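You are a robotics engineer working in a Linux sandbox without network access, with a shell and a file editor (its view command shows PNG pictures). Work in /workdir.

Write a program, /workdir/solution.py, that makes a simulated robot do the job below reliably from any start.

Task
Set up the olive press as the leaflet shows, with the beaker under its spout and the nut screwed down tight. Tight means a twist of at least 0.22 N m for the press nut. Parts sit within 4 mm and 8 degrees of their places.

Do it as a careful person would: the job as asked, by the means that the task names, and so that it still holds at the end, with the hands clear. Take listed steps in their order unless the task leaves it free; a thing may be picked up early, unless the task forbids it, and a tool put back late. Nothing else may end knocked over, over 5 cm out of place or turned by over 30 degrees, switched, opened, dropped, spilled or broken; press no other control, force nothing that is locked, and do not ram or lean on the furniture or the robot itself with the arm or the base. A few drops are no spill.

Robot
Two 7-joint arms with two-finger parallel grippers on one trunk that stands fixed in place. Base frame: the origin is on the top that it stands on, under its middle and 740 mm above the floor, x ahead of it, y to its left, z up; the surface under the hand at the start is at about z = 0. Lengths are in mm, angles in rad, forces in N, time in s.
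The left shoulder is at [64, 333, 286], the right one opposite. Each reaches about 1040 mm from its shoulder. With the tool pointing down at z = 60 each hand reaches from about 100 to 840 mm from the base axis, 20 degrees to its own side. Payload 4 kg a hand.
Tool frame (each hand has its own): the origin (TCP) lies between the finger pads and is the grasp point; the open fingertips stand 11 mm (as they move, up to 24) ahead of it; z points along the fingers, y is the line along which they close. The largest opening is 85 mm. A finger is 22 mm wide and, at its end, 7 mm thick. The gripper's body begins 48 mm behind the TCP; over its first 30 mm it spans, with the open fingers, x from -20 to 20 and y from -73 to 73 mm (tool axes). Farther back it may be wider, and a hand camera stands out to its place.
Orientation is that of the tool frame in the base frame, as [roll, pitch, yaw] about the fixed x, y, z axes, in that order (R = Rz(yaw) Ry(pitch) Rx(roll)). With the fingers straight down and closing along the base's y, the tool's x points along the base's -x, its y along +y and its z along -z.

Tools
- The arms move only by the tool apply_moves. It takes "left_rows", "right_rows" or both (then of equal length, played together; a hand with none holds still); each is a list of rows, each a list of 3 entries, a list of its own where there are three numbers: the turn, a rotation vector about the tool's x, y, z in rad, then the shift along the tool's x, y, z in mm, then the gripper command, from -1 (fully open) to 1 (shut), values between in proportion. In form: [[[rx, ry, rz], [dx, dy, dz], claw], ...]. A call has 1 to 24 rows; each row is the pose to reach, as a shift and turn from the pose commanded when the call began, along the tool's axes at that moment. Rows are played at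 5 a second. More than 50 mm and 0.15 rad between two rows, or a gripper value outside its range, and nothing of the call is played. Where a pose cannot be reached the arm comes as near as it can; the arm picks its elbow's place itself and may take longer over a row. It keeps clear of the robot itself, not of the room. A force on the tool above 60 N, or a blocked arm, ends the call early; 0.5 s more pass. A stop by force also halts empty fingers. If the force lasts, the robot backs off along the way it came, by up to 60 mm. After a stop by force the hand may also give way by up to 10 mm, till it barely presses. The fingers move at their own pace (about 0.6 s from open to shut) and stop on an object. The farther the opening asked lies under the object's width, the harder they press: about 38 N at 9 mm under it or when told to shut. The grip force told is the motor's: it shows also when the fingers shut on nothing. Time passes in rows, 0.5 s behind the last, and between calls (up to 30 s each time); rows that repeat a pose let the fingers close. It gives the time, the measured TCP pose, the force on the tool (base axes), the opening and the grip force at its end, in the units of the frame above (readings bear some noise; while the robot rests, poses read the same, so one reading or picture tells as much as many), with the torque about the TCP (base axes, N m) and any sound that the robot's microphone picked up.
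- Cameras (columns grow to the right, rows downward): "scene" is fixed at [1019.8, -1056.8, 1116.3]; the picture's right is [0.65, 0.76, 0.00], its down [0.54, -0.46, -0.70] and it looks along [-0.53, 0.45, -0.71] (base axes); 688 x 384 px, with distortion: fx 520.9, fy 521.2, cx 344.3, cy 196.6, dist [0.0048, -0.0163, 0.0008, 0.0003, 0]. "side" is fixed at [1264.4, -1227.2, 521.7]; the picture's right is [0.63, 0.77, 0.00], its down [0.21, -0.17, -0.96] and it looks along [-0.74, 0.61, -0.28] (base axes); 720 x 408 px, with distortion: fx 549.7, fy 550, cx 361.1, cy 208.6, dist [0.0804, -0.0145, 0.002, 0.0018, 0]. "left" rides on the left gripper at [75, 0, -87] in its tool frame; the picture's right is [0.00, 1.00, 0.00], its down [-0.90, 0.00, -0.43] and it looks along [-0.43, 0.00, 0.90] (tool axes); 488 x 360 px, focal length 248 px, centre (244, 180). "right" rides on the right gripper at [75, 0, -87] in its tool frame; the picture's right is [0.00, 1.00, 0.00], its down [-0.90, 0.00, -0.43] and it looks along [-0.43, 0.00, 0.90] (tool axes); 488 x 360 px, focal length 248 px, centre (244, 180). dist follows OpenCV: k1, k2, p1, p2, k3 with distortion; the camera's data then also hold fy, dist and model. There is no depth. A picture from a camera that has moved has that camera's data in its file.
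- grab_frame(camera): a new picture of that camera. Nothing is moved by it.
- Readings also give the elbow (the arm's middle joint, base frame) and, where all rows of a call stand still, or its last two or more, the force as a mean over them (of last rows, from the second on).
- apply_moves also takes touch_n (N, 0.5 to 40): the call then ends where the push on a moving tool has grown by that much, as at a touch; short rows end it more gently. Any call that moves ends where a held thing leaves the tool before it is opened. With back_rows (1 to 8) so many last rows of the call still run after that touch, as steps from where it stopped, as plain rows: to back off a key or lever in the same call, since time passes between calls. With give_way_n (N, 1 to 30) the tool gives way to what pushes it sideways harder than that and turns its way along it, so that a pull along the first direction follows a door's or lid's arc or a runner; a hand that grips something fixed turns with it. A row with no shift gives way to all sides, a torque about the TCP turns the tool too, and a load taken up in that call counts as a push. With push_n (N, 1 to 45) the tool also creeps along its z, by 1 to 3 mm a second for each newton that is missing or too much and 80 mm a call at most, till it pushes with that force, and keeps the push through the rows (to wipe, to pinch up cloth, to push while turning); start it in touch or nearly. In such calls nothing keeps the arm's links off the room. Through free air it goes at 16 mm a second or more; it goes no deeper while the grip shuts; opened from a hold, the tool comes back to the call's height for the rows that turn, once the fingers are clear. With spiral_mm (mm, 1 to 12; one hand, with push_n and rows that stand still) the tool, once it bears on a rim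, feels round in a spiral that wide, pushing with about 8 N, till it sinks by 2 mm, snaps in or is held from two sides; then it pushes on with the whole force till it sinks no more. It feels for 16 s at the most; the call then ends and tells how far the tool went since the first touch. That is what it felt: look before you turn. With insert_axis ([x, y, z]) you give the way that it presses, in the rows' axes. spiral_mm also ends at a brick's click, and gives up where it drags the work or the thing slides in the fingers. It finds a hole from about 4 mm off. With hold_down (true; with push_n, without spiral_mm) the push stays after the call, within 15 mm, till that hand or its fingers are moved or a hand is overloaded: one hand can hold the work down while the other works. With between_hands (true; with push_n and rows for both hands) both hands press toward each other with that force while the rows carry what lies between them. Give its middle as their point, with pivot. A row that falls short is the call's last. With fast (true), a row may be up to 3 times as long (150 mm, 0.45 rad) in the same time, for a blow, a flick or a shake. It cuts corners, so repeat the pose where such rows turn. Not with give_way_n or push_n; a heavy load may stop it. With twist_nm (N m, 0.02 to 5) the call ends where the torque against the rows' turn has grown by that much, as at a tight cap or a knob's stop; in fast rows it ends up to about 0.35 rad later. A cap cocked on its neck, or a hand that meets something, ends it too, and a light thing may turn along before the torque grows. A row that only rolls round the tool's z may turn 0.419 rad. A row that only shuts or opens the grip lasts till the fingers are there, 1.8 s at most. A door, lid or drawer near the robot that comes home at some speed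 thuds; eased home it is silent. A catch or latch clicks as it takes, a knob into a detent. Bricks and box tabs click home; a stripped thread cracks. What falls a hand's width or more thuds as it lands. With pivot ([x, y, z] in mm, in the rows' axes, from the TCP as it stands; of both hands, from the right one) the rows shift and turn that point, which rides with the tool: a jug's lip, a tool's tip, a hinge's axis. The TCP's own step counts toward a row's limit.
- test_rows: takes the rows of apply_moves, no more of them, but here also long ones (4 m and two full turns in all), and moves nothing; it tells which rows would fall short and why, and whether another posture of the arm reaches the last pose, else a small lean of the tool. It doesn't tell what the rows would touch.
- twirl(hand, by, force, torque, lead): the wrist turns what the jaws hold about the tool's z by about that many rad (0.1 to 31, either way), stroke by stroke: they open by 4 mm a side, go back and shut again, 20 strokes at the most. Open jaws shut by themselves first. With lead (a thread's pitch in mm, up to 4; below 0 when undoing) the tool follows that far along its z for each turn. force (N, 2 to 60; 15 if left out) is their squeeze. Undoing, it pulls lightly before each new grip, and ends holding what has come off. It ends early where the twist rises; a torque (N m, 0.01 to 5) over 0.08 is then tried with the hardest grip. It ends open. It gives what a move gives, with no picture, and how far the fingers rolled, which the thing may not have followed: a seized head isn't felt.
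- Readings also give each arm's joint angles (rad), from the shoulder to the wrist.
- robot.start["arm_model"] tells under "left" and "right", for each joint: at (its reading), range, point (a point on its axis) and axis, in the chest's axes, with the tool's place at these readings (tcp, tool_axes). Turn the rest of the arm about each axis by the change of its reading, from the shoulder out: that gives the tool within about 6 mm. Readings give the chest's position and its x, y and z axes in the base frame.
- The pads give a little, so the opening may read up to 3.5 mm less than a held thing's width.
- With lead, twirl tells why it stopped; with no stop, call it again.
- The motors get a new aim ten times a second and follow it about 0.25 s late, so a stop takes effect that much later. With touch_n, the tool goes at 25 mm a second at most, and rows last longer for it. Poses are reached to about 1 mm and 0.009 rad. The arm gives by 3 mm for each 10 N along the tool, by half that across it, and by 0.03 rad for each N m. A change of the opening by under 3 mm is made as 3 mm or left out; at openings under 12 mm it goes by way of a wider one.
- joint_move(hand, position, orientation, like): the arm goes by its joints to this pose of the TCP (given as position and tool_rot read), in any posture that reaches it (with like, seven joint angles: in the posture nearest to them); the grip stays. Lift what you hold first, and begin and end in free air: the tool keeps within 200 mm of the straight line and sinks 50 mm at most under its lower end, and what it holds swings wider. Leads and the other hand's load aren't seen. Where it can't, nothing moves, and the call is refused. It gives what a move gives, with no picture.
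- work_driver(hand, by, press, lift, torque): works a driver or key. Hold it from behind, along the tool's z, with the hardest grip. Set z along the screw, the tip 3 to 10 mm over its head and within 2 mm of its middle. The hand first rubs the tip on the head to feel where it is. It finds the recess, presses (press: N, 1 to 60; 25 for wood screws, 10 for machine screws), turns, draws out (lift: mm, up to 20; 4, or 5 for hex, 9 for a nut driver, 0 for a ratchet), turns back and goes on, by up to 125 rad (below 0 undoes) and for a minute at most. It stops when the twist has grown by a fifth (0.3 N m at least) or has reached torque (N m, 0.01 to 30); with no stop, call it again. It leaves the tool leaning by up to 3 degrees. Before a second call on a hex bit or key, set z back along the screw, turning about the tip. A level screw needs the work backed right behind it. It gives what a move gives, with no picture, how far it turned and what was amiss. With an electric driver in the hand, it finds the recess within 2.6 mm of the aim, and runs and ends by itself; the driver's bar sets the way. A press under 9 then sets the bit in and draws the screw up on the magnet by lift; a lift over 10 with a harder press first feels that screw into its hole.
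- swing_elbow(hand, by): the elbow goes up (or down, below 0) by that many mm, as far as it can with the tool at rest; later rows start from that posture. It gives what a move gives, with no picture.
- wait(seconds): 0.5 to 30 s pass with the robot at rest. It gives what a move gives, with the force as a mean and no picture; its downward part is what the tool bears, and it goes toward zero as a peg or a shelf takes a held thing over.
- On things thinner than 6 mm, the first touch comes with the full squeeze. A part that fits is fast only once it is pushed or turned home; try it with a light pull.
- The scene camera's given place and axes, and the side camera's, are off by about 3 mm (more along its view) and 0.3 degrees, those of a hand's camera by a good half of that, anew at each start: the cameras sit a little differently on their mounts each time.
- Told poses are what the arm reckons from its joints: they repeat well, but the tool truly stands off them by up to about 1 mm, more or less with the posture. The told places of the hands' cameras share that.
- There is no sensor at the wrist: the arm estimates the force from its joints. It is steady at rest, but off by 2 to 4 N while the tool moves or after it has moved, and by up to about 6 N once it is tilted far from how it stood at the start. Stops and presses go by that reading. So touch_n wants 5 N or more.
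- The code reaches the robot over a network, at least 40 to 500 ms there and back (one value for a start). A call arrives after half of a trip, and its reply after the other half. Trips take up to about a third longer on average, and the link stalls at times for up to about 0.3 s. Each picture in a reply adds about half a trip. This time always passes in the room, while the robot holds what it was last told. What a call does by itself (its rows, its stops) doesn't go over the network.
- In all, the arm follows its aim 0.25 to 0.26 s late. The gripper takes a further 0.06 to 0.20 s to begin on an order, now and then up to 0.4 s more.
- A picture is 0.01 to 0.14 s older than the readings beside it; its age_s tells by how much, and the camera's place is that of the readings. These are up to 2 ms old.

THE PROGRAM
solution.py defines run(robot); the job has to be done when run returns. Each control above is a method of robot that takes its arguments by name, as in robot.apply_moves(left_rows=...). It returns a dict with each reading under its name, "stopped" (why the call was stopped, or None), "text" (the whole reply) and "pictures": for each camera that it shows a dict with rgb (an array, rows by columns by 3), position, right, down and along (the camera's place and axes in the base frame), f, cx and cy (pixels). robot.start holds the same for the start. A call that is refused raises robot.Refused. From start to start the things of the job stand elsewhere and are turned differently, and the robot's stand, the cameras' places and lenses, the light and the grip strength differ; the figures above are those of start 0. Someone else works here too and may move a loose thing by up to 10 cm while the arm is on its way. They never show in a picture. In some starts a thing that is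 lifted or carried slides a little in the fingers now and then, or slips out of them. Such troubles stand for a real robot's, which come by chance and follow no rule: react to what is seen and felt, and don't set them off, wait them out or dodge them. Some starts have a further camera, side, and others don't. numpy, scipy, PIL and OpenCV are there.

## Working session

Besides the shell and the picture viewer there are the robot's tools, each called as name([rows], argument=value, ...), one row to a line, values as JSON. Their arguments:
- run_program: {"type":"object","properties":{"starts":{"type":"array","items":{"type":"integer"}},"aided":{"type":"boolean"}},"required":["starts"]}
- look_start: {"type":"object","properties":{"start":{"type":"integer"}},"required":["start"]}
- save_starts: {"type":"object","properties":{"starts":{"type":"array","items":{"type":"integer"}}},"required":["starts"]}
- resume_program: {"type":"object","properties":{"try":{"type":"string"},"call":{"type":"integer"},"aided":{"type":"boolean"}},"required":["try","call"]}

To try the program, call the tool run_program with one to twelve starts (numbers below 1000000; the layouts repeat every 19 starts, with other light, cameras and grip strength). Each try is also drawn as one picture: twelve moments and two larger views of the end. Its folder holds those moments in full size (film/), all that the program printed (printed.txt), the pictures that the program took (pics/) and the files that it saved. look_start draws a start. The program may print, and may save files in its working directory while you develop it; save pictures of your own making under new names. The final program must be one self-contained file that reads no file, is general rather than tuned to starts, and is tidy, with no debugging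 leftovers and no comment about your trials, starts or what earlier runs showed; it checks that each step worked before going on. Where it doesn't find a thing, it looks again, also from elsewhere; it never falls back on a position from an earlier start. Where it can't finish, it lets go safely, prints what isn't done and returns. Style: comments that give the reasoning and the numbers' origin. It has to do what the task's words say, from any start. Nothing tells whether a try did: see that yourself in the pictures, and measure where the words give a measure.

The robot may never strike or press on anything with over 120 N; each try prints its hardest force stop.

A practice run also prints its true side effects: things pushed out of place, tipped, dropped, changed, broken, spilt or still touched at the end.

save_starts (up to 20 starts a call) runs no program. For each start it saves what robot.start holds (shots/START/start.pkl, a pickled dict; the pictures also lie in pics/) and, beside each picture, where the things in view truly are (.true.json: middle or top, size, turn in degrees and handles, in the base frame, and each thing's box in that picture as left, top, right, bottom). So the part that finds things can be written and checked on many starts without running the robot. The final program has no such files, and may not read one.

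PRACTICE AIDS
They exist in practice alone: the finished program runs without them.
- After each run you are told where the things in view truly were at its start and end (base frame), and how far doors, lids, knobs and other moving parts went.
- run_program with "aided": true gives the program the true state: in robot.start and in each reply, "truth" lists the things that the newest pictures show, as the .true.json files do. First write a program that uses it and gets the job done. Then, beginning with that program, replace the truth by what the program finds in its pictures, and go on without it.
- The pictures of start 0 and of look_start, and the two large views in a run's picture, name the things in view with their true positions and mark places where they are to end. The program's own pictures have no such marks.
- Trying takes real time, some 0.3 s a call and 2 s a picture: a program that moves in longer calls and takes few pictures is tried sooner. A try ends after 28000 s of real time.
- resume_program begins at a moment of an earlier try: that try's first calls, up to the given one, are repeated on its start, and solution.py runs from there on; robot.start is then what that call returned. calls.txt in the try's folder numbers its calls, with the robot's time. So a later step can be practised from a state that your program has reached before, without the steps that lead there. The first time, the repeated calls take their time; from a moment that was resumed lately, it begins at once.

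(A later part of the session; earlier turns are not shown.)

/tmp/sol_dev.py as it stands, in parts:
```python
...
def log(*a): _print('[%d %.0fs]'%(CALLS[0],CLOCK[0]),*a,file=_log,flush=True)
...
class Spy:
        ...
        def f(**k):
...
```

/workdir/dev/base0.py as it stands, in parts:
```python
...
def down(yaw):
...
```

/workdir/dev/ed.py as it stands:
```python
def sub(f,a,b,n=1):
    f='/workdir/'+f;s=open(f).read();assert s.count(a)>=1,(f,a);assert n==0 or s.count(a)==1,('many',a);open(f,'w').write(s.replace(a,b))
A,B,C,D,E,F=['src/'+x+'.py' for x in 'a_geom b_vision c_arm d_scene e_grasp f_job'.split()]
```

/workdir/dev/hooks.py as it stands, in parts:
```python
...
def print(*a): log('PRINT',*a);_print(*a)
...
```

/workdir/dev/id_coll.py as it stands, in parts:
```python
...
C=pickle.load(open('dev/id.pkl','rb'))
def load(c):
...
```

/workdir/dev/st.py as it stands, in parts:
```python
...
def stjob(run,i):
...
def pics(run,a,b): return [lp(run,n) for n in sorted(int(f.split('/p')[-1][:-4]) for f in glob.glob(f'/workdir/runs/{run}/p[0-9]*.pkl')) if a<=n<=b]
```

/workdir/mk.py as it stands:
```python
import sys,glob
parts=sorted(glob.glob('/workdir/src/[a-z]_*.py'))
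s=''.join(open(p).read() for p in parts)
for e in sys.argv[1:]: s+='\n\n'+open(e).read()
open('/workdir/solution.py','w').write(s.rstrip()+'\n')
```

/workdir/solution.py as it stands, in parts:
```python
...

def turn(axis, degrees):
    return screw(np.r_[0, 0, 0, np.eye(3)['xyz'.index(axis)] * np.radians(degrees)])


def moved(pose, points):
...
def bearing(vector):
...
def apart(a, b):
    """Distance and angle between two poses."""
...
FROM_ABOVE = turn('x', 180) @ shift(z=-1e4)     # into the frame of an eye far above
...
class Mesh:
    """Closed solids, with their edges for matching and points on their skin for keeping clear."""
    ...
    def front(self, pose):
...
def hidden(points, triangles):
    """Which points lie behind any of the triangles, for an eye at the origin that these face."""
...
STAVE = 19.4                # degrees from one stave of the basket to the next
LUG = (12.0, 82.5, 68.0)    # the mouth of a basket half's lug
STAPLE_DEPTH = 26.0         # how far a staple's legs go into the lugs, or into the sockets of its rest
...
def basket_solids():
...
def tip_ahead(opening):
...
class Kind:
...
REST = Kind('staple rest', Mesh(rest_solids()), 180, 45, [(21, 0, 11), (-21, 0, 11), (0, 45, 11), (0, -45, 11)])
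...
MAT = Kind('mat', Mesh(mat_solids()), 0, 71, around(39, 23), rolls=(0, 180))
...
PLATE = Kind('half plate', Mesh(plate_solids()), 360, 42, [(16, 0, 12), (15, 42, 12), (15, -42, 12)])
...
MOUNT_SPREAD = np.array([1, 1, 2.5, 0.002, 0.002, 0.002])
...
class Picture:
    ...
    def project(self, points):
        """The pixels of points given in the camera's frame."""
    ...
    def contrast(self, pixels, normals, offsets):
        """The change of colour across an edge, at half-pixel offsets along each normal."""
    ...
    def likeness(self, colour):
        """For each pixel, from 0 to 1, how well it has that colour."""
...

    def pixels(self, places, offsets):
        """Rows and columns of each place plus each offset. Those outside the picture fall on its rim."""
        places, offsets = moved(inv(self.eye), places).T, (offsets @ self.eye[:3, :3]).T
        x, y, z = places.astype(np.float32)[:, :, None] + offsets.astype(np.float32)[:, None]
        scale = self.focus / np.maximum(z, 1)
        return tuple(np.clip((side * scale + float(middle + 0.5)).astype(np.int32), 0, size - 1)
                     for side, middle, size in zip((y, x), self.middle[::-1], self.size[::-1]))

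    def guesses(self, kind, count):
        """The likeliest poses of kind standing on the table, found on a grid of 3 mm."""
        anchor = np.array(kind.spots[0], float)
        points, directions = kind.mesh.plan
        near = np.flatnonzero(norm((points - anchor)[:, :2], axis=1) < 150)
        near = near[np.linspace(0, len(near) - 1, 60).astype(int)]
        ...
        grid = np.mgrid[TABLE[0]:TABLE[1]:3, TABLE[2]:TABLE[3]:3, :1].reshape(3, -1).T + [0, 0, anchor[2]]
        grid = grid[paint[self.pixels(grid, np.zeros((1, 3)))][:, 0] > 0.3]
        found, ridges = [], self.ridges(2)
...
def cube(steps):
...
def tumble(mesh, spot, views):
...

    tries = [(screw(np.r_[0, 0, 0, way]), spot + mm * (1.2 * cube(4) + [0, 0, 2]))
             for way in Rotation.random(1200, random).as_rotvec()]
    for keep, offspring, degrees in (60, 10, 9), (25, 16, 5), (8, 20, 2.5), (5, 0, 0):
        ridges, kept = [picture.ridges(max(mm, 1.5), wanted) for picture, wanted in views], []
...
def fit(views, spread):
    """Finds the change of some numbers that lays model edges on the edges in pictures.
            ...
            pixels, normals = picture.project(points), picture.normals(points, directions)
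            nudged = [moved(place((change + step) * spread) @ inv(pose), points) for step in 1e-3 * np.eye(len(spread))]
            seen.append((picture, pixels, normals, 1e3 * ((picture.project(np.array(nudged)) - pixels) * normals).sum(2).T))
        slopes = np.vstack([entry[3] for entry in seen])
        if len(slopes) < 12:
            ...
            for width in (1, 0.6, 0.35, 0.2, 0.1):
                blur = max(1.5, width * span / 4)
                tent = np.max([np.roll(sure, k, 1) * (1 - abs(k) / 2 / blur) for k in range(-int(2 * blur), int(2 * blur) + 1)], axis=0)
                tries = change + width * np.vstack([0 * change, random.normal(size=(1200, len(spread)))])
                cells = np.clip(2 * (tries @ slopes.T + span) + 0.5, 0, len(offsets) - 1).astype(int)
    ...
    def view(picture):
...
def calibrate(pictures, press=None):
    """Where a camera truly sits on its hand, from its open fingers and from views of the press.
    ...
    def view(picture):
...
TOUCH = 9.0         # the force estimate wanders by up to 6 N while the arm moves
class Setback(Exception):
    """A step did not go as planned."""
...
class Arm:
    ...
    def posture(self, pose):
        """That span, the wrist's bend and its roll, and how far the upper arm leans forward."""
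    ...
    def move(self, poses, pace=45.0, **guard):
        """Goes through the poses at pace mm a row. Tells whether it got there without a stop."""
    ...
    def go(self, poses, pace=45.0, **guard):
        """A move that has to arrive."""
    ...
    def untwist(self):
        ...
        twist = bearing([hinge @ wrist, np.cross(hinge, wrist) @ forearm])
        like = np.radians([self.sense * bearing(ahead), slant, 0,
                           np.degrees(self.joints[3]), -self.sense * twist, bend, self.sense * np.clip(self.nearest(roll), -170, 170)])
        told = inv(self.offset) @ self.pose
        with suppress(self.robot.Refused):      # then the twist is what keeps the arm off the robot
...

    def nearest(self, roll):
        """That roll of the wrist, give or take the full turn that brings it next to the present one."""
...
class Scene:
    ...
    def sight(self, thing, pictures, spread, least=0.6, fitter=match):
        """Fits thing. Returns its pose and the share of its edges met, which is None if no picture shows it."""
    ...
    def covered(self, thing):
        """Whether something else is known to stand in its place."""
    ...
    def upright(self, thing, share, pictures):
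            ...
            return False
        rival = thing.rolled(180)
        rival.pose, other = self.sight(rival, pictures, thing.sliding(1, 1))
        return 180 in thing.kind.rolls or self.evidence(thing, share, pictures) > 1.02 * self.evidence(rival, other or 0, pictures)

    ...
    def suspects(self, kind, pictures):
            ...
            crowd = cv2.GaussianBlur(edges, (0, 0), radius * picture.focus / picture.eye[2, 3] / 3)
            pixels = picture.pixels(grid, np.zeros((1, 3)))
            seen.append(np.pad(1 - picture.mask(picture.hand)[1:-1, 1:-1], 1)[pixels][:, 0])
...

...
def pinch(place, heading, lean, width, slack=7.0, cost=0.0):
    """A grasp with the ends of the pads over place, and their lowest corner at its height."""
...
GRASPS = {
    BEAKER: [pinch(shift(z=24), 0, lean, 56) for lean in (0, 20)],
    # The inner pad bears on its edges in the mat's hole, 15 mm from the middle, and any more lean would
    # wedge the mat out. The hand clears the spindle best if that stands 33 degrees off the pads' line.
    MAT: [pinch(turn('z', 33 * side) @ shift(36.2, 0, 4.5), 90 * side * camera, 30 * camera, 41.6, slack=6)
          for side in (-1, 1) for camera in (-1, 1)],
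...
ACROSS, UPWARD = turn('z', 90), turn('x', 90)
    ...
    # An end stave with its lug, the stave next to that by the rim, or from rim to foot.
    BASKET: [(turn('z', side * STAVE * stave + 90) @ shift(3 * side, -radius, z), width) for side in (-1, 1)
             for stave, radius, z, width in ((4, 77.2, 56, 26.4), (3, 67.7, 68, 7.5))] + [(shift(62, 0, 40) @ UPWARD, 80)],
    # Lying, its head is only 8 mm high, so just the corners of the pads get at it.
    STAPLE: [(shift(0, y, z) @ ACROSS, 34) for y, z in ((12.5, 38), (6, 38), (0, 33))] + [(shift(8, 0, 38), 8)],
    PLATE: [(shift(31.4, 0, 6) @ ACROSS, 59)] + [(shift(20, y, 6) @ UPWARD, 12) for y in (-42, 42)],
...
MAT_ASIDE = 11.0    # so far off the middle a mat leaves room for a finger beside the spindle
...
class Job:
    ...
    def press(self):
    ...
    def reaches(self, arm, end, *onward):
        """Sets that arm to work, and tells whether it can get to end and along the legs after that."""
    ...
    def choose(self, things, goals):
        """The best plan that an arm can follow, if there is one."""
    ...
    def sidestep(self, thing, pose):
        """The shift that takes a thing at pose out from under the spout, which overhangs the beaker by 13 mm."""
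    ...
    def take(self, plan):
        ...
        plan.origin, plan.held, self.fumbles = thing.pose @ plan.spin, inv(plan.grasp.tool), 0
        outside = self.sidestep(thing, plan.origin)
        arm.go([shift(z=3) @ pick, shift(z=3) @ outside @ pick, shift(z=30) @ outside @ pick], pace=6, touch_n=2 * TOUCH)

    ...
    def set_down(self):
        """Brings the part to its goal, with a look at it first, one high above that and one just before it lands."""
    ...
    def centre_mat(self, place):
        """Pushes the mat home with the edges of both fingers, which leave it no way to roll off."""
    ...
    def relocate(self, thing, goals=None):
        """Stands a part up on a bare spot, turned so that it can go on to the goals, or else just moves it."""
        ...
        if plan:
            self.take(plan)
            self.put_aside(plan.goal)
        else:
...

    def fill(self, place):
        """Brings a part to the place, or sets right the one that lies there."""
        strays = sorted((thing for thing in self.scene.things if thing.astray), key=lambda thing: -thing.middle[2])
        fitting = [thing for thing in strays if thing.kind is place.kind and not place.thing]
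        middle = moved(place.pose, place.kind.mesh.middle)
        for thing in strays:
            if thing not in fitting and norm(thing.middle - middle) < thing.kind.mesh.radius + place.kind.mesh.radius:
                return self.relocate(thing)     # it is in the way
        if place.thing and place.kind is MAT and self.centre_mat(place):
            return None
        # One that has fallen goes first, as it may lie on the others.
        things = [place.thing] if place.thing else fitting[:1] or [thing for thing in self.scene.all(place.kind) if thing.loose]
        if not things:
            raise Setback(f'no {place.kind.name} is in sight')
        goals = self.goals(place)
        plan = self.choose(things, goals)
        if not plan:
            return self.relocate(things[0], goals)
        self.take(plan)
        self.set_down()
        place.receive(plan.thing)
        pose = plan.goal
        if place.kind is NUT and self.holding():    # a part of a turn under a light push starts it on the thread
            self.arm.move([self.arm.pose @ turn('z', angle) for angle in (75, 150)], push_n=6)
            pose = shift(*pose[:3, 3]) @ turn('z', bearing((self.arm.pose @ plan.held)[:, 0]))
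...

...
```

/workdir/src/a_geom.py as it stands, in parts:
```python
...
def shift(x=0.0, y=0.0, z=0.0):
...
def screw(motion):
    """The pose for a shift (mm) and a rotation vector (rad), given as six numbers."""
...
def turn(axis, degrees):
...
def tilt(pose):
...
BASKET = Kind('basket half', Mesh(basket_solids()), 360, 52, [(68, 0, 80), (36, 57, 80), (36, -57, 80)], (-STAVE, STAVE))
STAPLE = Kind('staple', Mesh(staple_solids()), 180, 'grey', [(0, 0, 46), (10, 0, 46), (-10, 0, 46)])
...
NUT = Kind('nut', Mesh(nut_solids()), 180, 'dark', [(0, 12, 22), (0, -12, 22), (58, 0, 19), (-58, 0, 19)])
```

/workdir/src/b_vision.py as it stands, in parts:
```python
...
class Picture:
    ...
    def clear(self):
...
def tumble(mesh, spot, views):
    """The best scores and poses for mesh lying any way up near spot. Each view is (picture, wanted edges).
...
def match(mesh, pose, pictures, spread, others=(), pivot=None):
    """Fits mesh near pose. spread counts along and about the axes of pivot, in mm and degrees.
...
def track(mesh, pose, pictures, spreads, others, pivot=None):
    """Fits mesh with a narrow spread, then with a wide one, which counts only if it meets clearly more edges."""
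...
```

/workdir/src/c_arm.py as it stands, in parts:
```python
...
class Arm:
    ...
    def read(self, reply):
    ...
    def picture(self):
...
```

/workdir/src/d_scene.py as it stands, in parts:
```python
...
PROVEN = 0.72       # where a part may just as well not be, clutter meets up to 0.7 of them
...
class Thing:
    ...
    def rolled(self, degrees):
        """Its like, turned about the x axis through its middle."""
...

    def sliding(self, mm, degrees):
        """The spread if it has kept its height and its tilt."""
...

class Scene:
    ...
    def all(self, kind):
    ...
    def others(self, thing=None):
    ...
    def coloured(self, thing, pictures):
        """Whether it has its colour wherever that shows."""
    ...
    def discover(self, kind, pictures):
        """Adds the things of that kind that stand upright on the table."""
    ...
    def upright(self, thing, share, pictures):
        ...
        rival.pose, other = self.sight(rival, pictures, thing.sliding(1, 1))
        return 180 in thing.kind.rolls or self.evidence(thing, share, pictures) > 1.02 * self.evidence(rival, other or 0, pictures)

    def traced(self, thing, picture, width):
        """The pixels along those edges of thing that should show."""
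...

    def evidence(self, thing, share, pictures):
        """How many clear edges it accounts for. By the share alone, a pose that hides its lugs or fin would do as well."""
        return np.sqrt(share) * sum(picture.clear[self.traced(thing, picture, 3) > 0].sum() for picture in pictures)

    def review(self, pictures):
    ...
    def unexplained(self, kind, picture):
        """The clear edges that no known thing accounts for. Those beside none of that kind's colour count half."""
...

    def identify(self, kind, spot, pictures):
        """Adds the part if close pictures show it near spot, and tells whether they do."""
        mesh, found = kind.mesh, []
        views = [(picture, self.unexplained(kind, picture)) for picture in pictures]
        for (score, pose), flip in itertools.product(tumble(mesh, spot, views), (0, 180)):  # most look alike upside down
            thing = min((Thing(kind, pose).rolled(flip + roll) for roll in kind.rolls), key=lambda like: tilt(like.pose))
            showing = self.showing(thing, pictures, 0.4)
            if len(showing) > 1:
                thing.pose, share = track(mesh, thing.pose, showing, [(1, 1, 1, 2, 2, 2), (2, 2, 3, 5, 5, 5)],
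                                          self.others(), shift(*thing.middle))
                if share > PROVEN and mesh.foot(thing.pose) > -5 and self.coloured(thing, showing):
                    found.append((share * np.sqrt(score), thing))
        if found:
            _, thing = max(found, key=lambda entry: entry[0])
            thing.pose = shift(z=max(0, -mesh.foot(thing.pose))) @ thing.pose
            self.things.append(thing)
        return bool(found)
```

View /workdir/v/a.png

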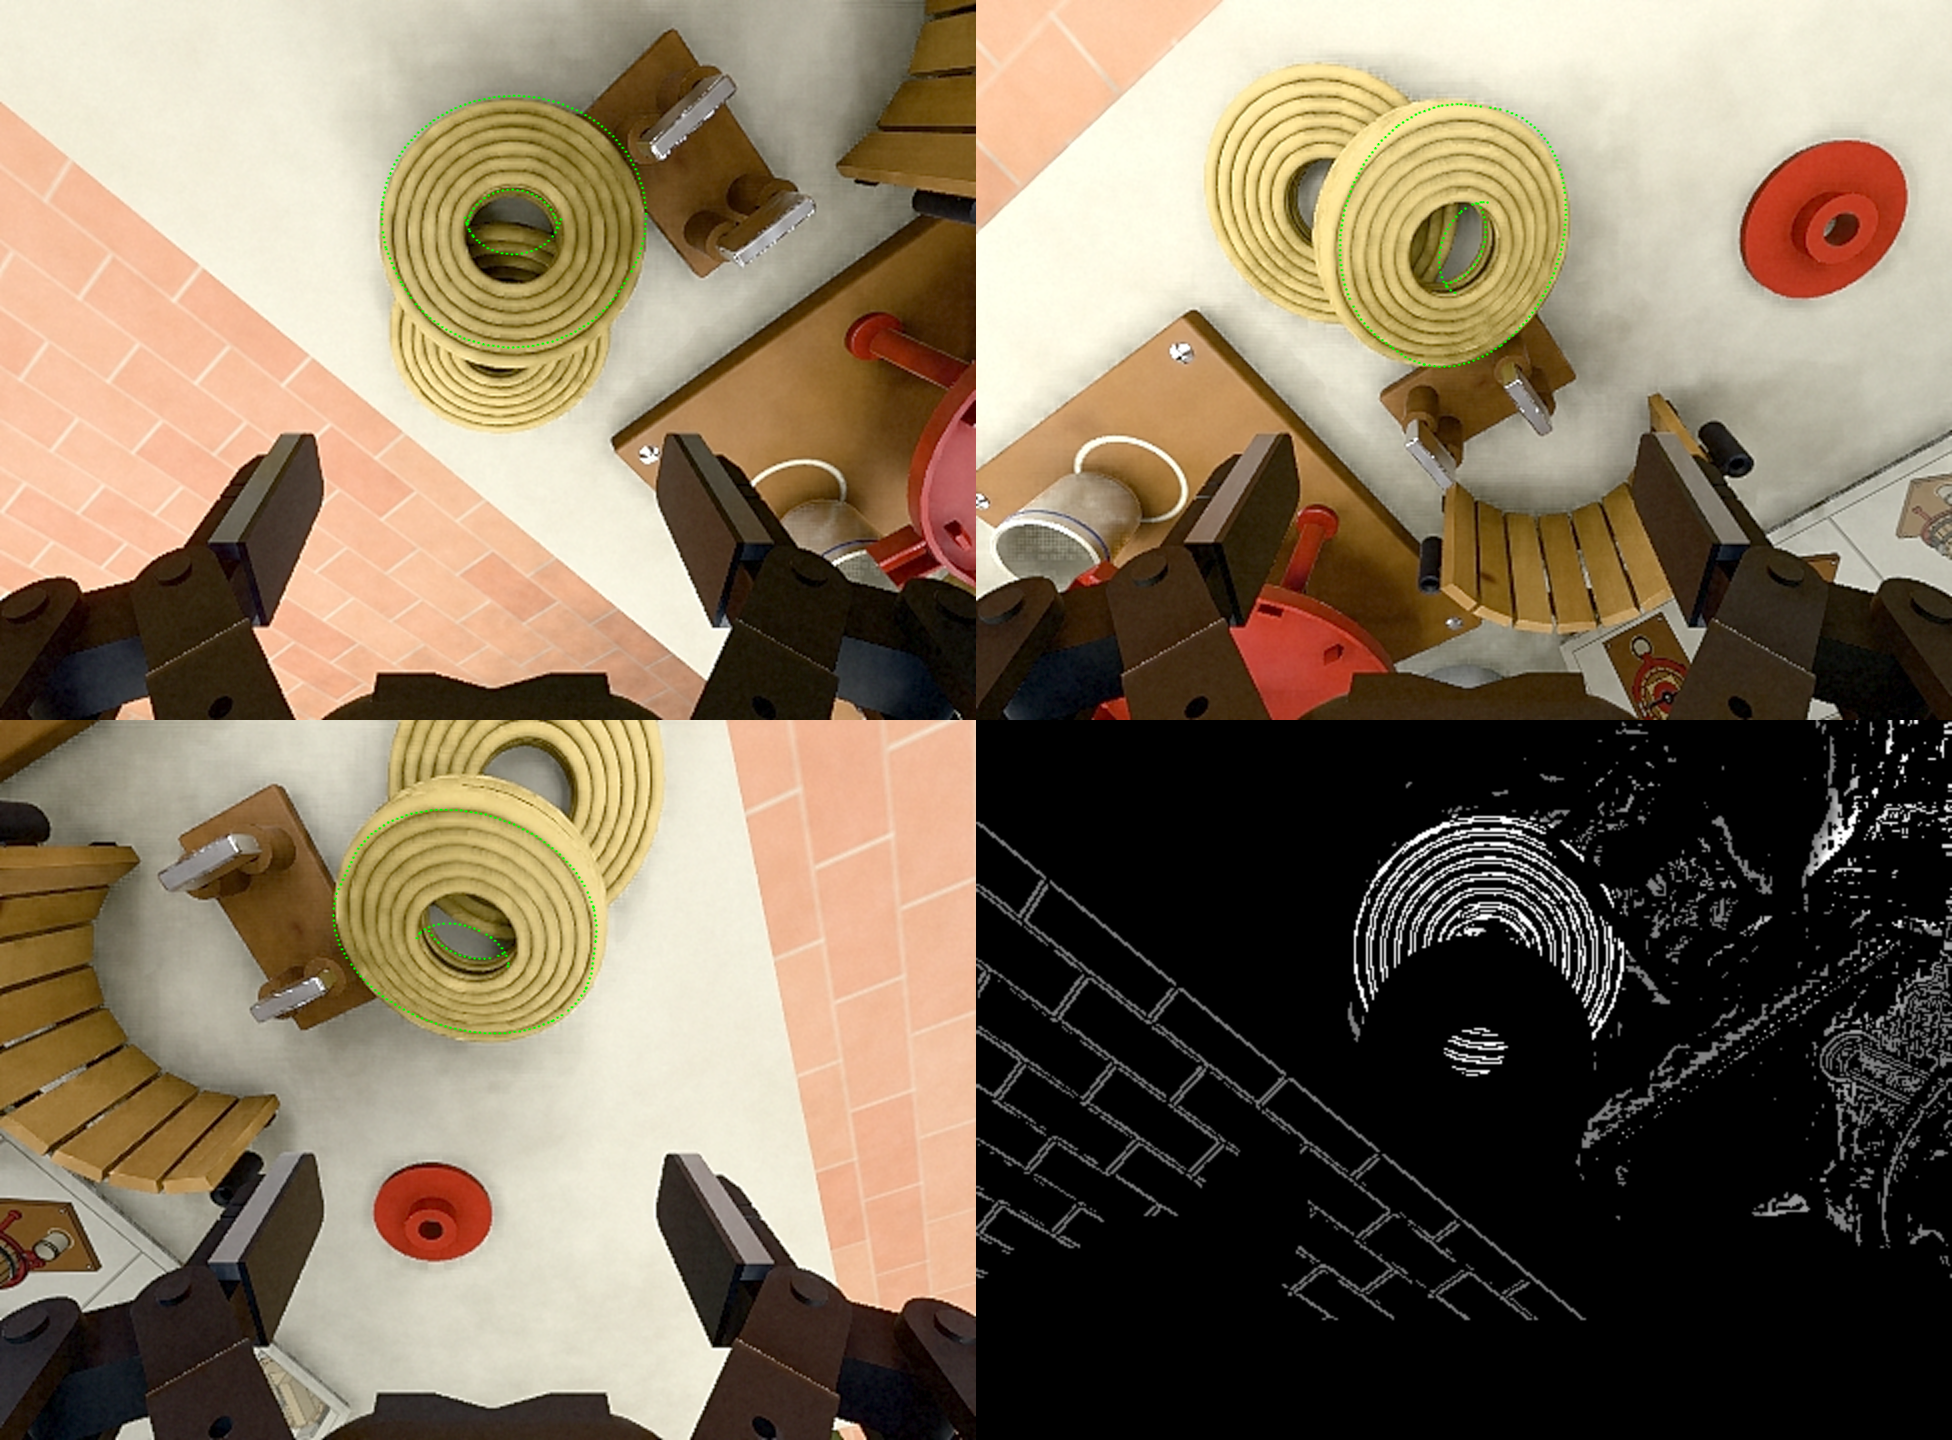

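```bash
cd /workdir && export OMP_NUM_THREADS=1 PYTHONPATH=$PYTHONPATH:dev && cat > /tmp/e2.py <<'E'
from ed import *
s=open('/workdir/'+D).read()
i=s.index('    def identify(self')
s=s[:i]+'''    def identify(self, kind, spot, pictures):
        """Adds the part if close pictures show it near spot, and tells whether they do."""
        mesh, found = kind.mesh, []
        views = [(picture, self.unexplained(kind, picture)) for picture in pictures]
        # Most parts look much the same upside down.
        for (_, pose), angle, flip in itertools.product(tumble(mesh, spot, views), (0, *kind.doubles), (0, 180)):
            likes = [Thing(kind, pose @ turn('z', angle)).rolled(flip + roll) for roll in kind.rolls]
            thing = min(likes, key=lambda like: tilt(like.pose))
            showing = self.showing(thing, pictures, 0.4)
            if len(showing) > 1:
                thing.pose, share = track(mesh, thing.pose, showing, [(1, 1, 1, 2, 2, 2), (2, 2, 3, 5, 5, 5)],
                                          self.others(), shift(*thing.middle))
                if share > PROVEN and mesh.foot(thing.pose) > -5 and self.coloured(thing, showing):
                    found.append((share * self.accounts_for(thing, pictures), thing))
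        if found:
            _, thing = max(found, key=lambda entry: entry[0])
            thing.settle()
            self.things.append(thing)
        return bool(found)
'''
open('/workdir/'+D,'w').write(s)
sub(D,'''        return 180 in thing.kind.rolls or self.evidence(thing, share, pictures) > 1.02 * self.evidence(rival, other or 0, pictures)
''','''        return (180 in thing.kind.rolls
                or share * self.accounts_for(thing, pictures) > 1.02 * (other or 0) * self.accounts_for(rival, pictures))
''')
sub(D,'''    def evidence(self, thing, share, pictures):
        """How many clear edges it accounts for. By the share alone, a pose that hides its lugs or fin would do as well."""
        return np.sqrt(share) * sum(picture.clear[self.traced(thing, picture, 3) > 0].sum() for picture in pictures)
''','''    def accounts_for(self, thing, pictures):
        """The pixels of clear edges on its lines. By the share alone, a pose that hides a lug would do as well."""
        return sum(picture.clear[self.traced(thing, picture, 3) > 0].sum() for picture in pictures)
''')
sub(D,'''    def sliding(self''','''    def settle(self):
        """Takes out what a fit gets wrong: up to 3 mm of height, and up to 10 degrees of a lying staple's slant."""
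        face = self.pose[:3, 1] * np.sign(self.pose[2, 1])
        if self.kind is STAPLE and face[2] > np.cos(np.radians(12)):
            pivot = shift(*self.middle)
            self.pose = pivot @ screw(np.r_[0, 0, 0, np.cross(face, [0, 0, 1])]) @ inv(pivot) @ self.pose
        foot = self.kind.mesh.foot(self.pose)
        self.pose = shift(z=-foot * (foot < 3)) @ self.pose

    def sliding(self''')
E
python3 /tmp/e2.py && python3 mk.py && cat > /tmp/t.py <<'E'
from id_coll import *
for i in [125,126,129,162,149,54,151,163,58,141,20,134]:
    c=C[i];sc,kind,P=load(c);t0=time.time();r=sc.identify(kind,c['spot'],P);th=sc.things[-1];t=c['truth']
    print(i,kind.name,r,th.middle,round(tilt(th.pose),1),'true',t['centre'],t.get('tilt',0),'%.0fs'%(time.time()-t0))
import re
for run,a,b,true in [('028_start58',770,791,180),('033_start76',370,388,0),('033_start76',505,525,0),('033_start77',385,408,0),('028_start60',1740,1764,180),('033_start77',1290,1310,0),('033_start79',1790,1812,0)]:
    L=open(f'runs/{run}/log.txt').read();s=next(int(y) for x,y in re.findall(r'\[(\d+) \d+s\] STATE (\d+)',L) if int(x)>=b)
    K=NUT if a>1000 else BASKET
    sc=stjob(run,s).scene;P=pics(run,a-20,b)[-3:];old=[t for t in sc.all(K) if t.loose];sc.things=[t for t in sc.things if t not in old];sc.dropped={K}
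    sc.discover(K,P);print(run,b,true,[t.middle for t in old],'->',[t.middle for t in sc.all(K) if t.loose])
E
python3 /tmp/t.py
```

```text
125 staple True [ 259.4 -589.6    3.7] 90.0 true [259.0, -589.0, 4.0] 90 8s
126 staple True [ 263.5 -580.1    8.3] 85.8 true [263.0, -579.0, 4.0] 90 7s
129 staple True [ 280.5 -618.4    3.7] 90.0 true [281.0, -617.0, 4.0] 90 9s
162 staple True [ 407.9 -495.3    3.7] 90.0 true [408.0, -496.0, 4.0] 90 8s
149 staple True [ 218.8 -275.3  125.2] 90.0 true [219.0, -274.0, 125.0] 90 7s
54 staple True [ 375.1 -535.2   17. ] 90.7 true [375.0, -533.0, 17.0] 90 6s
151 staple True [424.3 110.4  16.6] 97.1 true [425.0, 110.0, 16.0] 90 6s
163 half plate True [ 343.9 -194.7   33. ] 1.1 true [344.0, -195.0, 32.0] 0 8s
58 nut True [238.9 -61.4  11.1] 179.8 true [238.0, -62.0, 11.0] 180 7s
141 nut True [284.9 143.9  11.2] 0.6 true [285.0, 143.0, 11.0] 0 7s
20 thrust disc True [ 352.1 -583.4   15.2] 9.6 true [352.0, -584.0, 15.0] 10 7s
134 basket half True [ 399.9 -641.1   40.7] 0.7 true [400.0, -642.0, 40.0] 0 30s
028_start58 791 180 [array([ 228.2, -544.4,   41.3]), array([ 382.6, -624.8,   40.3])] -> [array([ 227.7, -544.5,   40.1])]
033_start76 388 0 [array([ 207.9, -515.3,   41.4])] -> [array([ 207.8, -515.5,   40.5])]
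033_start76 525 0 [array([ 400. , -641.2,   40.6])] -> []
033_start77 408 0 [array([ 205.7, -525. ,   40.6]), array([399.6, 217.7,  40.2])] -> [array([399.6, 217.5,  39.8])]
028_start60 1764 180 [array([238.9, -61.3,  11.6])] -> []
033_start77 1310 0 [array([284.9, 143.9,  11.7])] -> [array([285.2, 143.8,  11. ])]
033_start79 1812 0 [array([184.7,  97.6,  11.5])] -> [array([184.5,  97.7,  11. ])]
```

```bash
cd /workdir && export OMP_NUM_THREADS=1 PYTHONPATH=$PYTHONPATH:dev && cat > /tmp/t.py <<'E'
from id_coll import *
O=pickle.load(open('dev/idB.pkl','rb'))
for i,F in O.items():
    ok=[f for f in F if f['share']>PROVEN and f['col'] and f['foot']>-5]
    if not ok or C[i]['kind']!='staple': continue
    a=max(ok,key=lambda f:f['ev']*f['share']);sc,kind,P=load(C[i]);th=Thing(kind,a['pose'])
    face=th.pose[:3,1]*np.sign(th.pose[2,1]);pv=shift(*th.middle);ang=np.degrees(np.arccos(face[2]))
    flat=pv@screw(np.r_[0,0,0,np.cross(face,[0,0,1])])@inv(pv)@th.pose
    T,s=match(kind.mesh,flat,P,(1,1,2,.1,.1,3),sc.others(),pv);f=Thing(kind,T)
    print(i,'off %.0f share %.2f -> %.2f'%(ang,a['share'],s),'ev %.2f'%(sc.accounts_for(f,P)/a['ev']),f.middle-C[i]['truth']['centre'],'foot %.1f'%kind.mesh.foot(T))
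E
python3 /tmp/t.py
```

```text
25 off 7 share 0.90 -> 0.91 ev 0.95 [ 0.2 -1.6 -0.4] foot 120.9
26 off 4 share 0.79 -> 0.80 ev 0.97 [-0.8 -1.6 -0.2] foot 121.1
29 off 9 share 0.89 -> 0.85 ev 0.99 [ 1.7 -0.6  0.8] foot 1.1
30 off 13 share 0.89 -> 0.92 ev 0.95 [ 0.5 -0.6 -1.2] foot -1.0
49 off 5 share 0.89 -> 0.89 ev 0.98 [-0.5 -0.3 -2. ] foot -1.7
54 off 89 share 0.90 -> 0.23 ev 0.68 [-0.2 -1.2  1.1] foot 5.9
55 off 1 share 0.89 -> 0.88 ev 0.99 [ 2.  -0.   0.9] foot 1.2
60 off 6 share 0.88 -> 0.88 ev 0.97 [-0.7 -0.5  1. ] foot 122.3
125 off 8 share 0.92 -> 0.84 ev 0.97 [ 0.9 -1.  -0.6] foot -0.3
126 off 19 share 0.83 -> 0.85 ev 0.79 [ 1.1 -0.4 -0.8] foot -0.5
127 off 10 share 0.89 -> 0.89 ev 0.97 [ 0.6 -1.1 -0.6] foot -0.4
128 off 13 share 0.91 -> 0.86 ev 0.96 [-0.2 -1.5 -1.6] foot -1.3
129 off 8 share 0.90 -> 0.87 ev 0.96 [-0.3 -1.9 -1.1] foot -0.8
131 off 2 share 0.92 -> 0.89 ev 0.99 [-1.5 -1.2  0.3] foot 0.6
149 off 3 share 0.89 -> 0.88 ev 1.00 [-0.2 -1.1 -0.3] foot 121.0
150 off 2 share 0.87 -> 0.85 ev 0.98 [-1.4  0.5  0.1] foot 0.4
151 off 12 share 0.79 -> 0.79 ev 0.96 [-0.5  0.4 -0.9] foot 11.4
160 off 9 share 0.86 -> 0.80 ev 0.96 [ 0.6 -0.3 -0.9] foot -0.6
162 off 7 share 0.86 -> 0.87 ev 0.98 [ 0.1  1.4 -0.8] foot -0.5
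```

```bash
cd /workdir && export OMP_NUM_THREADS=1 PYTHONPATH=$PYTHONPATH:dev && cat > /tmp/e3.py <<'E'
from ed import *
sub(D,'''        """Takes out what a fit gets wrong: up to 3 mm of height, and up to 10 degrees of a lying staple's slant."""
        face = self.pose[:3, 1] * np.sign(self.pose[2, 1])
        if self.kind is STAPLE and face[2] > np.cos(np.radians(12)):
''','''        """Lays it on the table if it is within 3 mm of that, and a staple flat if it may be."""
        face = self.pose[:3, 1] * np.sign(self.pose[2, 1])
        # So small a part seems to slope by up to 10 degrees along its legs, and by 25 across them.
        if self.kind is STAPLE and abs(tilt(self.pose) - 90) < 10 and face[2] > np.cos(np.radians(25)):
''')
E
python3 /tmp/e3.py && python3 mk.py && awk 'length>120' solution.py | wc -l; awk 'length>120{print length": "$0}' solution.py | sort -n | tail -40; python3 -m pyflakes solution.py 2>&1 | head; python3 -m pycodestyle --max-line-length=120 solution.py 2>&1 | head -3
```

```text
26
121:                 or share * self.accounts_for(thing, pictures) > 1.02 * (other or 0) * self.accounts_for(rival, pictures))
121:         arm.go([shift(z=3) @ pick, shift(z=3) @ outside @ pick, shift(z=30) @ outside @ pick], pace=6, touch_n=2 * TOUCH)
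121:         pads = shift(*moved(arm.pose, np.array([0, 0, tip_ahead(arm.opening) - 8]))) @ turn('z', bearing(arm.pose[:, 1]))
121: BASKET = Kind('basket half', Mesh(basket_solids()), 360, 52, [(68, 0, 80), (36, 57, 80), (36, -57, 80)], (-STAVE, STAVE))
122:             if self.covered(thing) or any(share > 0.8 and apart(thing.pose, other.pose)[0] < 4 for share, other in found):
122:             if self.reaches(plan.arm, plan.pick, [shift(-4) @ pose for pose in carry]):     # 4 mm to spare from the robot
122:         for yaw in np.arange(0, max(kind.period, 1), min(4, 300 / norm(points, axis=1).max())):    # steps of 5 mm at most
122:     change, share = fit(views + [view(picture) for picture in pictures], np.r_[MOUNT_SPREAD, 2, 2, 1, 0.002, 0.002, 0.02])
123:              for stave, radius, z, width in ((4, 77.2, 56, 26.4), (3, 67.7, 68, 7.5))] + [(shift(62, 0, 40) @ UPWARD, 80)],
123:     PLATE: [pinch(shift(x, 0, 15), heading, lean, 7.2) for x in (37, 41) for heading in (0, 180) for lean in (-11, 0, 11)],
124:             mount, seen, share = calibrate(sum((self.view(name, tray, 330, *view) for view in views[name]), []), press.pose)
124:             seen.append((picture, pixels, normals, 1e3 * ((picture.project(np.array(nudged)) - pixels) * normals).sum(2).T))
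125:         tries = [(screw(np.r_[0, 0, 0, random.normal(0, np.radians(degrees), 3) * (i > 0)]) @ attitude, place + mm * cube(2))
125:     STAPLE: [pinch(shift(0, y, 32), 90, lean, 34, slack=6, cost=lean / 20) for y in (-3, 0, 3) for lean in (-15, 0, 15, 30)],
126:         hues = np.concatenate([picture.likeness(thing.kind.colour)[picture.pixels(moved(thing.pose, spots), np.zeros((1, 3)))]
126:         nut.pose, share = self.scene.sight(nut, pictures, [(0.5, 0.5, 0.5, 0.5, 0.5, 4), (0.5, 0.5, 5, 1, 1, 12)], 0.2, track)
127:             return [goal @ shift(MAT_ASIDE) for goal in goals if abs(goal[:, 0] @ pose[:, 1]) < 0.3 and goal[:3, 0] @ away > 0]
128:             if arm.move([shift(z=arm.pose[2, 3] - tool[2, 3]) @ outside @ tool, shift(z=4) @ outside @ tool, shift(z=4) @ tool],
128:             lugs = np.vstack([moved(half.pose, np.array([LUG, LUG * np.array([1, -1, 1])])) for half in self.scene.all(BASKET)])
128:             return [goal for goal in goals if all(arm.posture(goal @ GRASPS[NUT][0].tool)[2] > 0 for arm in self.arms.values())]
128:         things = [place.thing] if place.thing else fitting[:1] or [thing for thing in self.scene.all(place.kind) if thing.loose]
129:         contrast = np.vstack([picture.contrast(pixels, normals, offsets) for picture, pixels, normals, _ in seen if len(pixels)])
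133:         return hidden(moved(FROM_ABOVE, foot), np.vstack([mesh.front(FROM_ABOVE @ pose) for mesh, pose in self.others(thing)])).any()
134:             return [(Thing(kind, rest.pose @ shift(0, y, 40 - STAPLE_DEPTH)), pictures) for rest in self.all(REST) for y in (-28, 28)]
135:                            np.degrees(self.joints[3]), -self.sense * twist, bend, self.sense * np.clip(self.nearest(roll), -170, 170)])
136:                 tent = np.max([np.roll(sure, k, 1) * (1 - abs(k) / 2 / blur) for k in range(-int(2 * blur), int(2 * blur) + 1)], axis=0)
python3.13: No module named pyflakes
python3.13: No module named pycodestyle
```

```bash
cd /workdir && export OMP_NUM_THREADS=1 PYTHONPATH=$PYTHONPATH:dev && cat > /tmp/e4.py <<'E'
from ed import *
sub(A,'''BASKET = Kind('basket half', Mesh(basket_solids()), 360, 52, [(68, 0, 80), (36, 57, 80), (36, -57, 80)], (-STAVE, STAVE))''',
'''BASKET = Kind('basket half', Mesh(basket_solids()), 360, 52, [(68, 0, 80), (36, 57, 80), (36, -57, 80)],
              doubles=(-STAVE, STAVE))''')
# vision
sub(B,'''        for yaw in np.arange(0, max(kind.period, 1), min(4, 300 / norm(points, axis=1).max())):    # steps of 5 mm at most
''','''        step = min(4, 300 / norm(points, axis=1).max())     # degrees that move no point by much over 5 mm
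        for yaw in np.arange(0, max(kind.period, 1), step):
''')
sub(B,'''    change, share = fit(views + [view(picture) for picture in pictures], np.r_[MOUNT_SPREAD, 2, 2, 1, 0.002, 0.002, 0.02])
''','''    views += [view(picture) for picture in pictures]
    change, share = fit(views, np.r_[MOUNT_SPREAD, 2, 2, 1, 0.002, 0.002, 0.02])
''')
sub(B,'''            nudged = [moved(place((change + step) * spread) @ inv(pose), points) for step in 1e-3 * np.eye(len(spread))]
            seen.append((picture, pixels, normals, 1e3 * ((picture.project(np.array(nudged)) - pixels) * normals).sum(2).T))
''','''            nudged = np.array([moved(place((change + step) * spread) @ inv(pose), points)
                               for step in 1e-3 * np.eye(len(spread))])
            seen.append((picture, pixels, normals, 1e3 * ((picture.project(nudged) - pixels) * normals).sum(2).T))
''')
sub(B,'''        tries = [(screw(np.r_[0, 0, 0, random.normal(0, np.radians(degrees), 3) * (i > 0)]) @ attitude, place + mm * cube(2))
                 for _, attitude, place in kept for i in range(offspring)]
''','''        tries = [(spun(random.normal(0, np.radians(degrees), 3) * (i > 0)) @ attitude, place + mm * cube(2))
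                 for _, attitude, place in kept for i in range(offspring)]
''')
sub(B,'''    tries = [(screw(np.r_[0, 0, 0, way]), spot + mm * (1.2 * cube(4) + [0, 0, 2]))
             for way in Rotation.random(1200, random).as_rotvec()]
''','''    tries = [(spun(way), spot + mm * (1.2 * cube(4) + [0, 0, 2])) for way in Rotation.random(1200, random).as_rotvec()]
''')
sub(A,'''def turn(axis, degrees):
    return screw(np.r_[0, 0, 0, np.eye(3)['xyz'.index(axis)] * np.radians(degrees)])
''','''def spun(rotation_vector):
    return screw(np.r_[0, 0, 0, rotation_vector])


def turn(axis, degrees):
    return spun(np.eye(3)['xyz'.index(axis)] * np.radians(degrees))
''')
sub(D,'screw(np.r_[0, 0, 0, np.cross(face, [0, 0, 1])])','spun(np.cross(face, [0, 0, 1]))')
sub(B,'''        contrast = np.vstack([picture.contrast(pixels, normals, offsets) for picture, pixels, normals, _ in seen if len(pixels)])
''','''        contrast = np.vstack([picture.contrast(pixels, normals, offsets)
                              for picture, pixels, normals, _ in seen if len(pixels)])
''')
sub(B,'''                blur = max(1.5, width * span / 4)
                tent = np.max([np.roll(sure, k, 1) * (1 - abs(k) / 2 / blur) for k in range(-int(2 * blur), int(2 * blur) + 1)], axis=0)
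''','''                blur = max(3, width * span / 2)
                tent = np.max([np.roll(sure, k, 1) * (1 - abs(k) / blur) for k in range(-int(blur), int(blur) + 1)], 0)
''')
# arm
sub(C,'''        like = np.radians([self.sense * bearing(ahead), slant, 0,
                           np.degrees(self.joints[3]), -self.sense * twist, bend, self.sense * np.clip(self.nearest(roll), -170, 170)])
''','''        like = np.radians([self.sense * bearing(ahead), slant, 0, np.degrees(self.joints[3]),
                           -self.sense * twist, bend, self.sense * np.clip(self.nearest(roll), -170, 170)])
''')
# scene
sub(D,'''        return (180 in thing.kind.rolls
                or share * self.accounts_for(thing, pictures) > 1.02 * (other or 0) * self.accounts_for(rival, pictures))
''','''        return share * self.accounts_for(thing, pictures) > 1.02 * (other or 0) * self.accounts_for(rival, pictures)
''')
sub(D,'''        rival = thing.rolled(180)
''','''        if 180 in thing.kind.rolls:
            return True
        rival = thing.rolled(180)
''')
sub(D,'''            if self.covered(thing) or any(share > 0.8 and apart(thing.pose, other.pose)[0] < 4 for share, other in found):
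''','''            repeated = any(share > 0.8 and apart(thing.pose, other.pose)[0] < 4 for share, other in found)
            if repeated or self.covered(thing):
''')
sub(D,'''        hues = np.concatenate([picture.likeness(thing.kind.colour)[picture.pixels(moved(thing.pose, spots), np.zeros((1, 3)))]
                               [self.shown(thing, spots + [0, 0, 0.5], picture), 0] for picture in pictures])
        return len(hues) == 0 or hues.mean() > 0.6
''','''        hues = []
        for picture in pictures:
            shown = spots[self.shown(thing, spots + [0, 0, 0.5], picture)]
            hues.extend(picture.likeness(thing.kind.colour)[picture.pixels(moved(thing.pose, shown))])
        return not hues or np.mean(hues) > 0.6
''')
sub(B,'def pixels(self, places, offsets):','def pixels(self, places, offsets=np.zeros((1, 3))):')
sub(B,'self.pixels(grid, np.zeros((1, 3)))','self.pixels(grid)')
sub(D,'picture.pixels(grid, np.zeros((1, 3)))','picture.pixels(grid)')
sub(D,'''        return hidden(moved(FROM_ABOVE, foot), np.vstack([mesh.front(FROM_ABOVE @ pose) for mesh, pose in self.others(thing)])).any()
''','''        tops = np.vstack([mesh.front(FROM_ABOVE @ pose) for mesh, pose in self.others(thing)])
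        return hidden(moved(FROM_ABOVE, foot), tops).any()
''')
sub(D,'''            return [(Thing(kind, rest.pose @ shift(0, y, 40 - STAPLE_DEPTH)), pictures) for rest in self.all(REST) for y in (-28, 28)]
''','''            return [(Thing(kind, rest.pose @ shift(0, y, 40 - STAPLE_DEPTH)), pictures)
                    for rest in self.all(REST) for y in (-28, 28)]
''')
# grasps
sub(E,'''    BASKET: [(turn('z', side * STAVE * stave + 90) @ shift(3 * side, -radius, z), width) for side in (-1, 1)
             for stave, radius, z, width in ((4, 77.2, 56, 26.4), (3, 67.7, 68, 7.5))] + [(shift(62, 0, 40) @ UPWARD, 80)],
''','''    BASKET: [(turn('z', side * STAVE * stave + 90) @ shift(3 * side, -radius, z), width) for side in (-1, 1)
             for stave, radius, z, width in ((4, 77.2, 56, 26.4), (3, 67.7, 68, 7.5))]
            + [(shift(62, 0, 40) @ UPWARD, 80)],
''')
sub(E,'''    PLATE: [pinch(shift(x, 0, 15), heading, lean, 7.2) for x in (37, 41) for heading in (0, 180) for lean in (-11, 0, 11)],
''','''    PLATE: [pinch(shift(x, 0, 15), heading, lean, 7.2)
            for x in (37, 41) for heading in (0, 180) for lean in (-11, 0, 11)],
''')
sub(E,'''    STAPLE: [pinch(shift(0, y, 32), 90, lean, 34, slack=6, cost=lean / 20) for y in (-3, 0, 3) for lean in (-15, 0, 15, 30)],
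''','''    STAPLE: [pinch(shift(0, y, 32), 90, lean, 34, slack=6, cost=lean / 20)
             for y in (-3, 0, 3) for lean in (-15, 0, 15, 30)],
''')
# job
sub(F,'''        arm.go([shift(z=3) @ pick, shift(z=3) @ outside @ pick, shift(z=30) @ outside @ pick], pace=6, touch_n=2 * TOUCH)
''','''        outside = self.sidestep(thing, plan.origin) @ pick
        arm.go([shift(z=3) @ pick, shift(z=3) @ outside, shift(z=30) @ outside], pace=6, touch_n=2 * TOUCH)
''')
sub(F,'''        outside = self.sidestep(thing, plan.origin)
''','')
sub(F,'''        pads = shift(*moved(arm.pose, np.array([0, 0, tip_ahead(arm.opening) - 8]))) @ turn('z', bearing(arm.pose[:, 1]))
''','''        pads = shift(*(arm.pose @ shift(z=tip_ahead(arm.opening) - 8))[:3, 3]) @ turn('z', bearing(arm.pose[:, 1]))
''')
sub(F,'''            if self.reaches(plan.arm, plan.pick, [shift(-4) @ pose for pose in carry]):     # 4 mm to spare from the robot
''','''            if self.reaches(plan.arm, plan.pick, [shift(-4) @ pose for pose in carry]):     # 4 mm to spare
''')
sub(F,'''            mount, seen, share = calibrate(sum((self.view(name, tray, 330, *view) for view in views[name]), []), press.pose)
''','''            pictures = sum((self.view(name, tray, 330, *view) for view in views[name]), [])
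            mount, seen, share = calibrate(pictures, press.pose)
''')
sub(F,'''        nut.pose, share = self.scene.sight(nut, pictures, [(0.5, 0.5, 0.5, 0.5, 0.5, 4), (0.5, 0.5, 5, 1, 1, 12)], 0.2, track)
''','''        spreads = [(0.5, 0.5, 0.5, 0.5, 0.5, 4), (0.5, 0.5, 5, 1, 1, 12)]
        nut.pose, share = self.scene.sight(nut, pictures, spreads, 0.2, track)
''')
sub(F,'''            return [goal @ shift(MAT_ASIDE) for goal in goals if abs(goal[:, 0] @ pose[:, 1]) < 0.3 and goal[:3, 0] @ away > 0]
''','''            return [goal @ shift(MAT_ASIDE) for goal in goals
                    if abs(goal[:, 0] @ pose[:, 1]) < 0.3 and goal[:3, 0] @ away > 0]
''')
sub(F,'''            if arm.move([shift(z=arm.pose[2, 3] - tool[2, 3]) @ outside @ tool, shift(z=4) @ outside @ tool, shift(z=4) @ tool],
                        pace=4, touch_n=TOUCH):
''','''            descent = [shift(z=z) @ outside @ tool for z in (arm.pose[2, 3] - tool[2, 3], 4)]
            if arm.move(descent + [shift(z=4) @ tool], pace=4, touch_n=TOUCH):
''')
sub(F,'''            lugs = np.vstack([moved(half.pose, np.array([LUG, LUG * np.array([1, -1, 1])])) for half in self.scene.all(BASKET)])
''','''            mouths = np.array([LUG, LUG]) * [[1, 1, 1], [1, -1, 1]]
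            lugs = np.vstack([moved(half.pose, mouths) for half in self.scene.all(BASKET)])
''')
sub(F,'''            return [goal for goal in goals if all(arm.posture(goal @ GRASPS[NUT][0].tool)[2] > 0 for arm in self.arms.values())]
''','''            return [goal for goal in goals
                    if all(arm.posture(goal @ GRASPS[NUT][0].tool)[2] > 0 for arm in self.arms.values())]
''')
s=open('/workdir/'+F).read()
i=s.index('    def fill(self, place)');j=s.index('        self.take(plan)\n        self.set_down()')
s=s[:i]+'''    def fill(self, place):
        """Does the next thing that the place needs: clears it, centres its mat or brings a part to it."""
        kind, middle = place.kind, moved(place.pose, place.kind.mesh.middle)
        strays = sorted((thing for thing in self.scene.things if thing.astray), key=lambda thing: -thing.middle[2])
        fitting = [thing for thing in strays if thing.kind is kind and not place.thing]
        hindering = [thing for thing in strays if thing not in fitting
                     and norm(thing.middle - middle) < thing.kind.mesh.radius + kind.mesh.radius]
        if hindering:
            self.relocate(hindering[0])
        elif place.thing is None:   # one that has fallen goes first, as it may lie on the others
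            self.bring(fitting[:1] or [thing for thing in self.scene.all(kind) if thing.loose], place)
        elif not (kind is MAT and self.centre_mat(place)):
            self.bring([place.thing], place)

    def bring(self, things, place):
        """Carries one of the things to the place, or if no grasp will do for that, to where one will."""
        if not things:
            raise Setback(f'no {place.kind.name} is in sight')
        goals = self.goals(place)
        plan = self.choose(things, goals)
        if not plan:
            self.relocate(things[0], goals)
            return
'''+s[j:]
open('/workdir/'+F,'w').write(s)
E
python3 /tmp/e4.py && python3 mk.py && awk 'length>120{print length": "$0}' solution.py; python3 - <<'E'
import ast,sys
src=open('/workdir/solution.py').read();t=ast.parse(src)
names={n.id for n in ast.walk(t) if isinstance(n,ast.Name) and isinstance(n.ctx,ast.Load)}|{n.attr for n in ast.walk(t) if isinstance(n,ast.Attribute) and isinstance(n.ctx,ast.Load)}
for n in ast.walk(t):
    if isinstance(n,(ast.FunctionDef,ast.ClassDef)) and n.name not in names: print('unused def',n.name)
    if isinstance(n,ast.Name) and isinstance(n.ctx,ast.Store) and n.id not in names and n.id!='_': print('unused name',n.id,n.lineno)
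    if isinstance(n,ast.Attribute) and isinstance(n.ctx,ast.Store) and n.attr not in names: print('unused attr',n.attr,n.lineno)
    if isinstance(n,(ast.Import,ast.ImportFrom)):
        for a in n.names:
            if (a.asname or a.name) not in names: print('unused import',a.name)
E
python3 /tmp/t.py | head -3;  cat > /tmp/t.py <<'E'
from id_coll import *
for i in [125,126,54,151,58]:
    c=C[i];sc,kind,P=load(c);t0=time.time();r=sc.identify(kind,c['spot'],P);th=sc.things[-1];t=c['truth']
    print(i,kind.name,r,th.middle,round(tilt(th.pose),1),'true',t['centre'],t.get('tilt',0),'%.0fs'%(time.time()-t0))
E
python3 /tmp/t.py
```

```text
unused def run
unused def __init__
unused def __init__
unused def __init__
unused def __init__
unused def __init__
25 off 7 share 0.90 -> 0.91 ev 0.95 [ 0.2 -1.6 -0.4] foot 120.9
26 off 4 share 0.79 -> 0.80 ev 0.97 [-0.8 -1.6 -0.2] foot 121.1
29 off 9 share 0.89 -> 0.85 ev 0.99 [ 1.7 -0.6  0.8] foot 1.1
125 staple True [ 259.4 -589.6    3.7] 90.0 true [259.0, -589.0, 4.0] 90 7s
126 staple True [ 263.5 -580.1    3.8] 89.9 true [263.0, -579.0, 4.0] 90 7s
54 staple True [ 375.1 -535.2   17. ] 90.7 true [375.0, -533.0, 17.0] 90 7s
151 staple True [424.3 110.4  16.6] 90.1 true [425.0, 110.0, 16.0] 90 6s
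58 nut True [238.9 -61.4  11.1] 179.8 true [238.0, -62.0, 11.0] 180 8s
```

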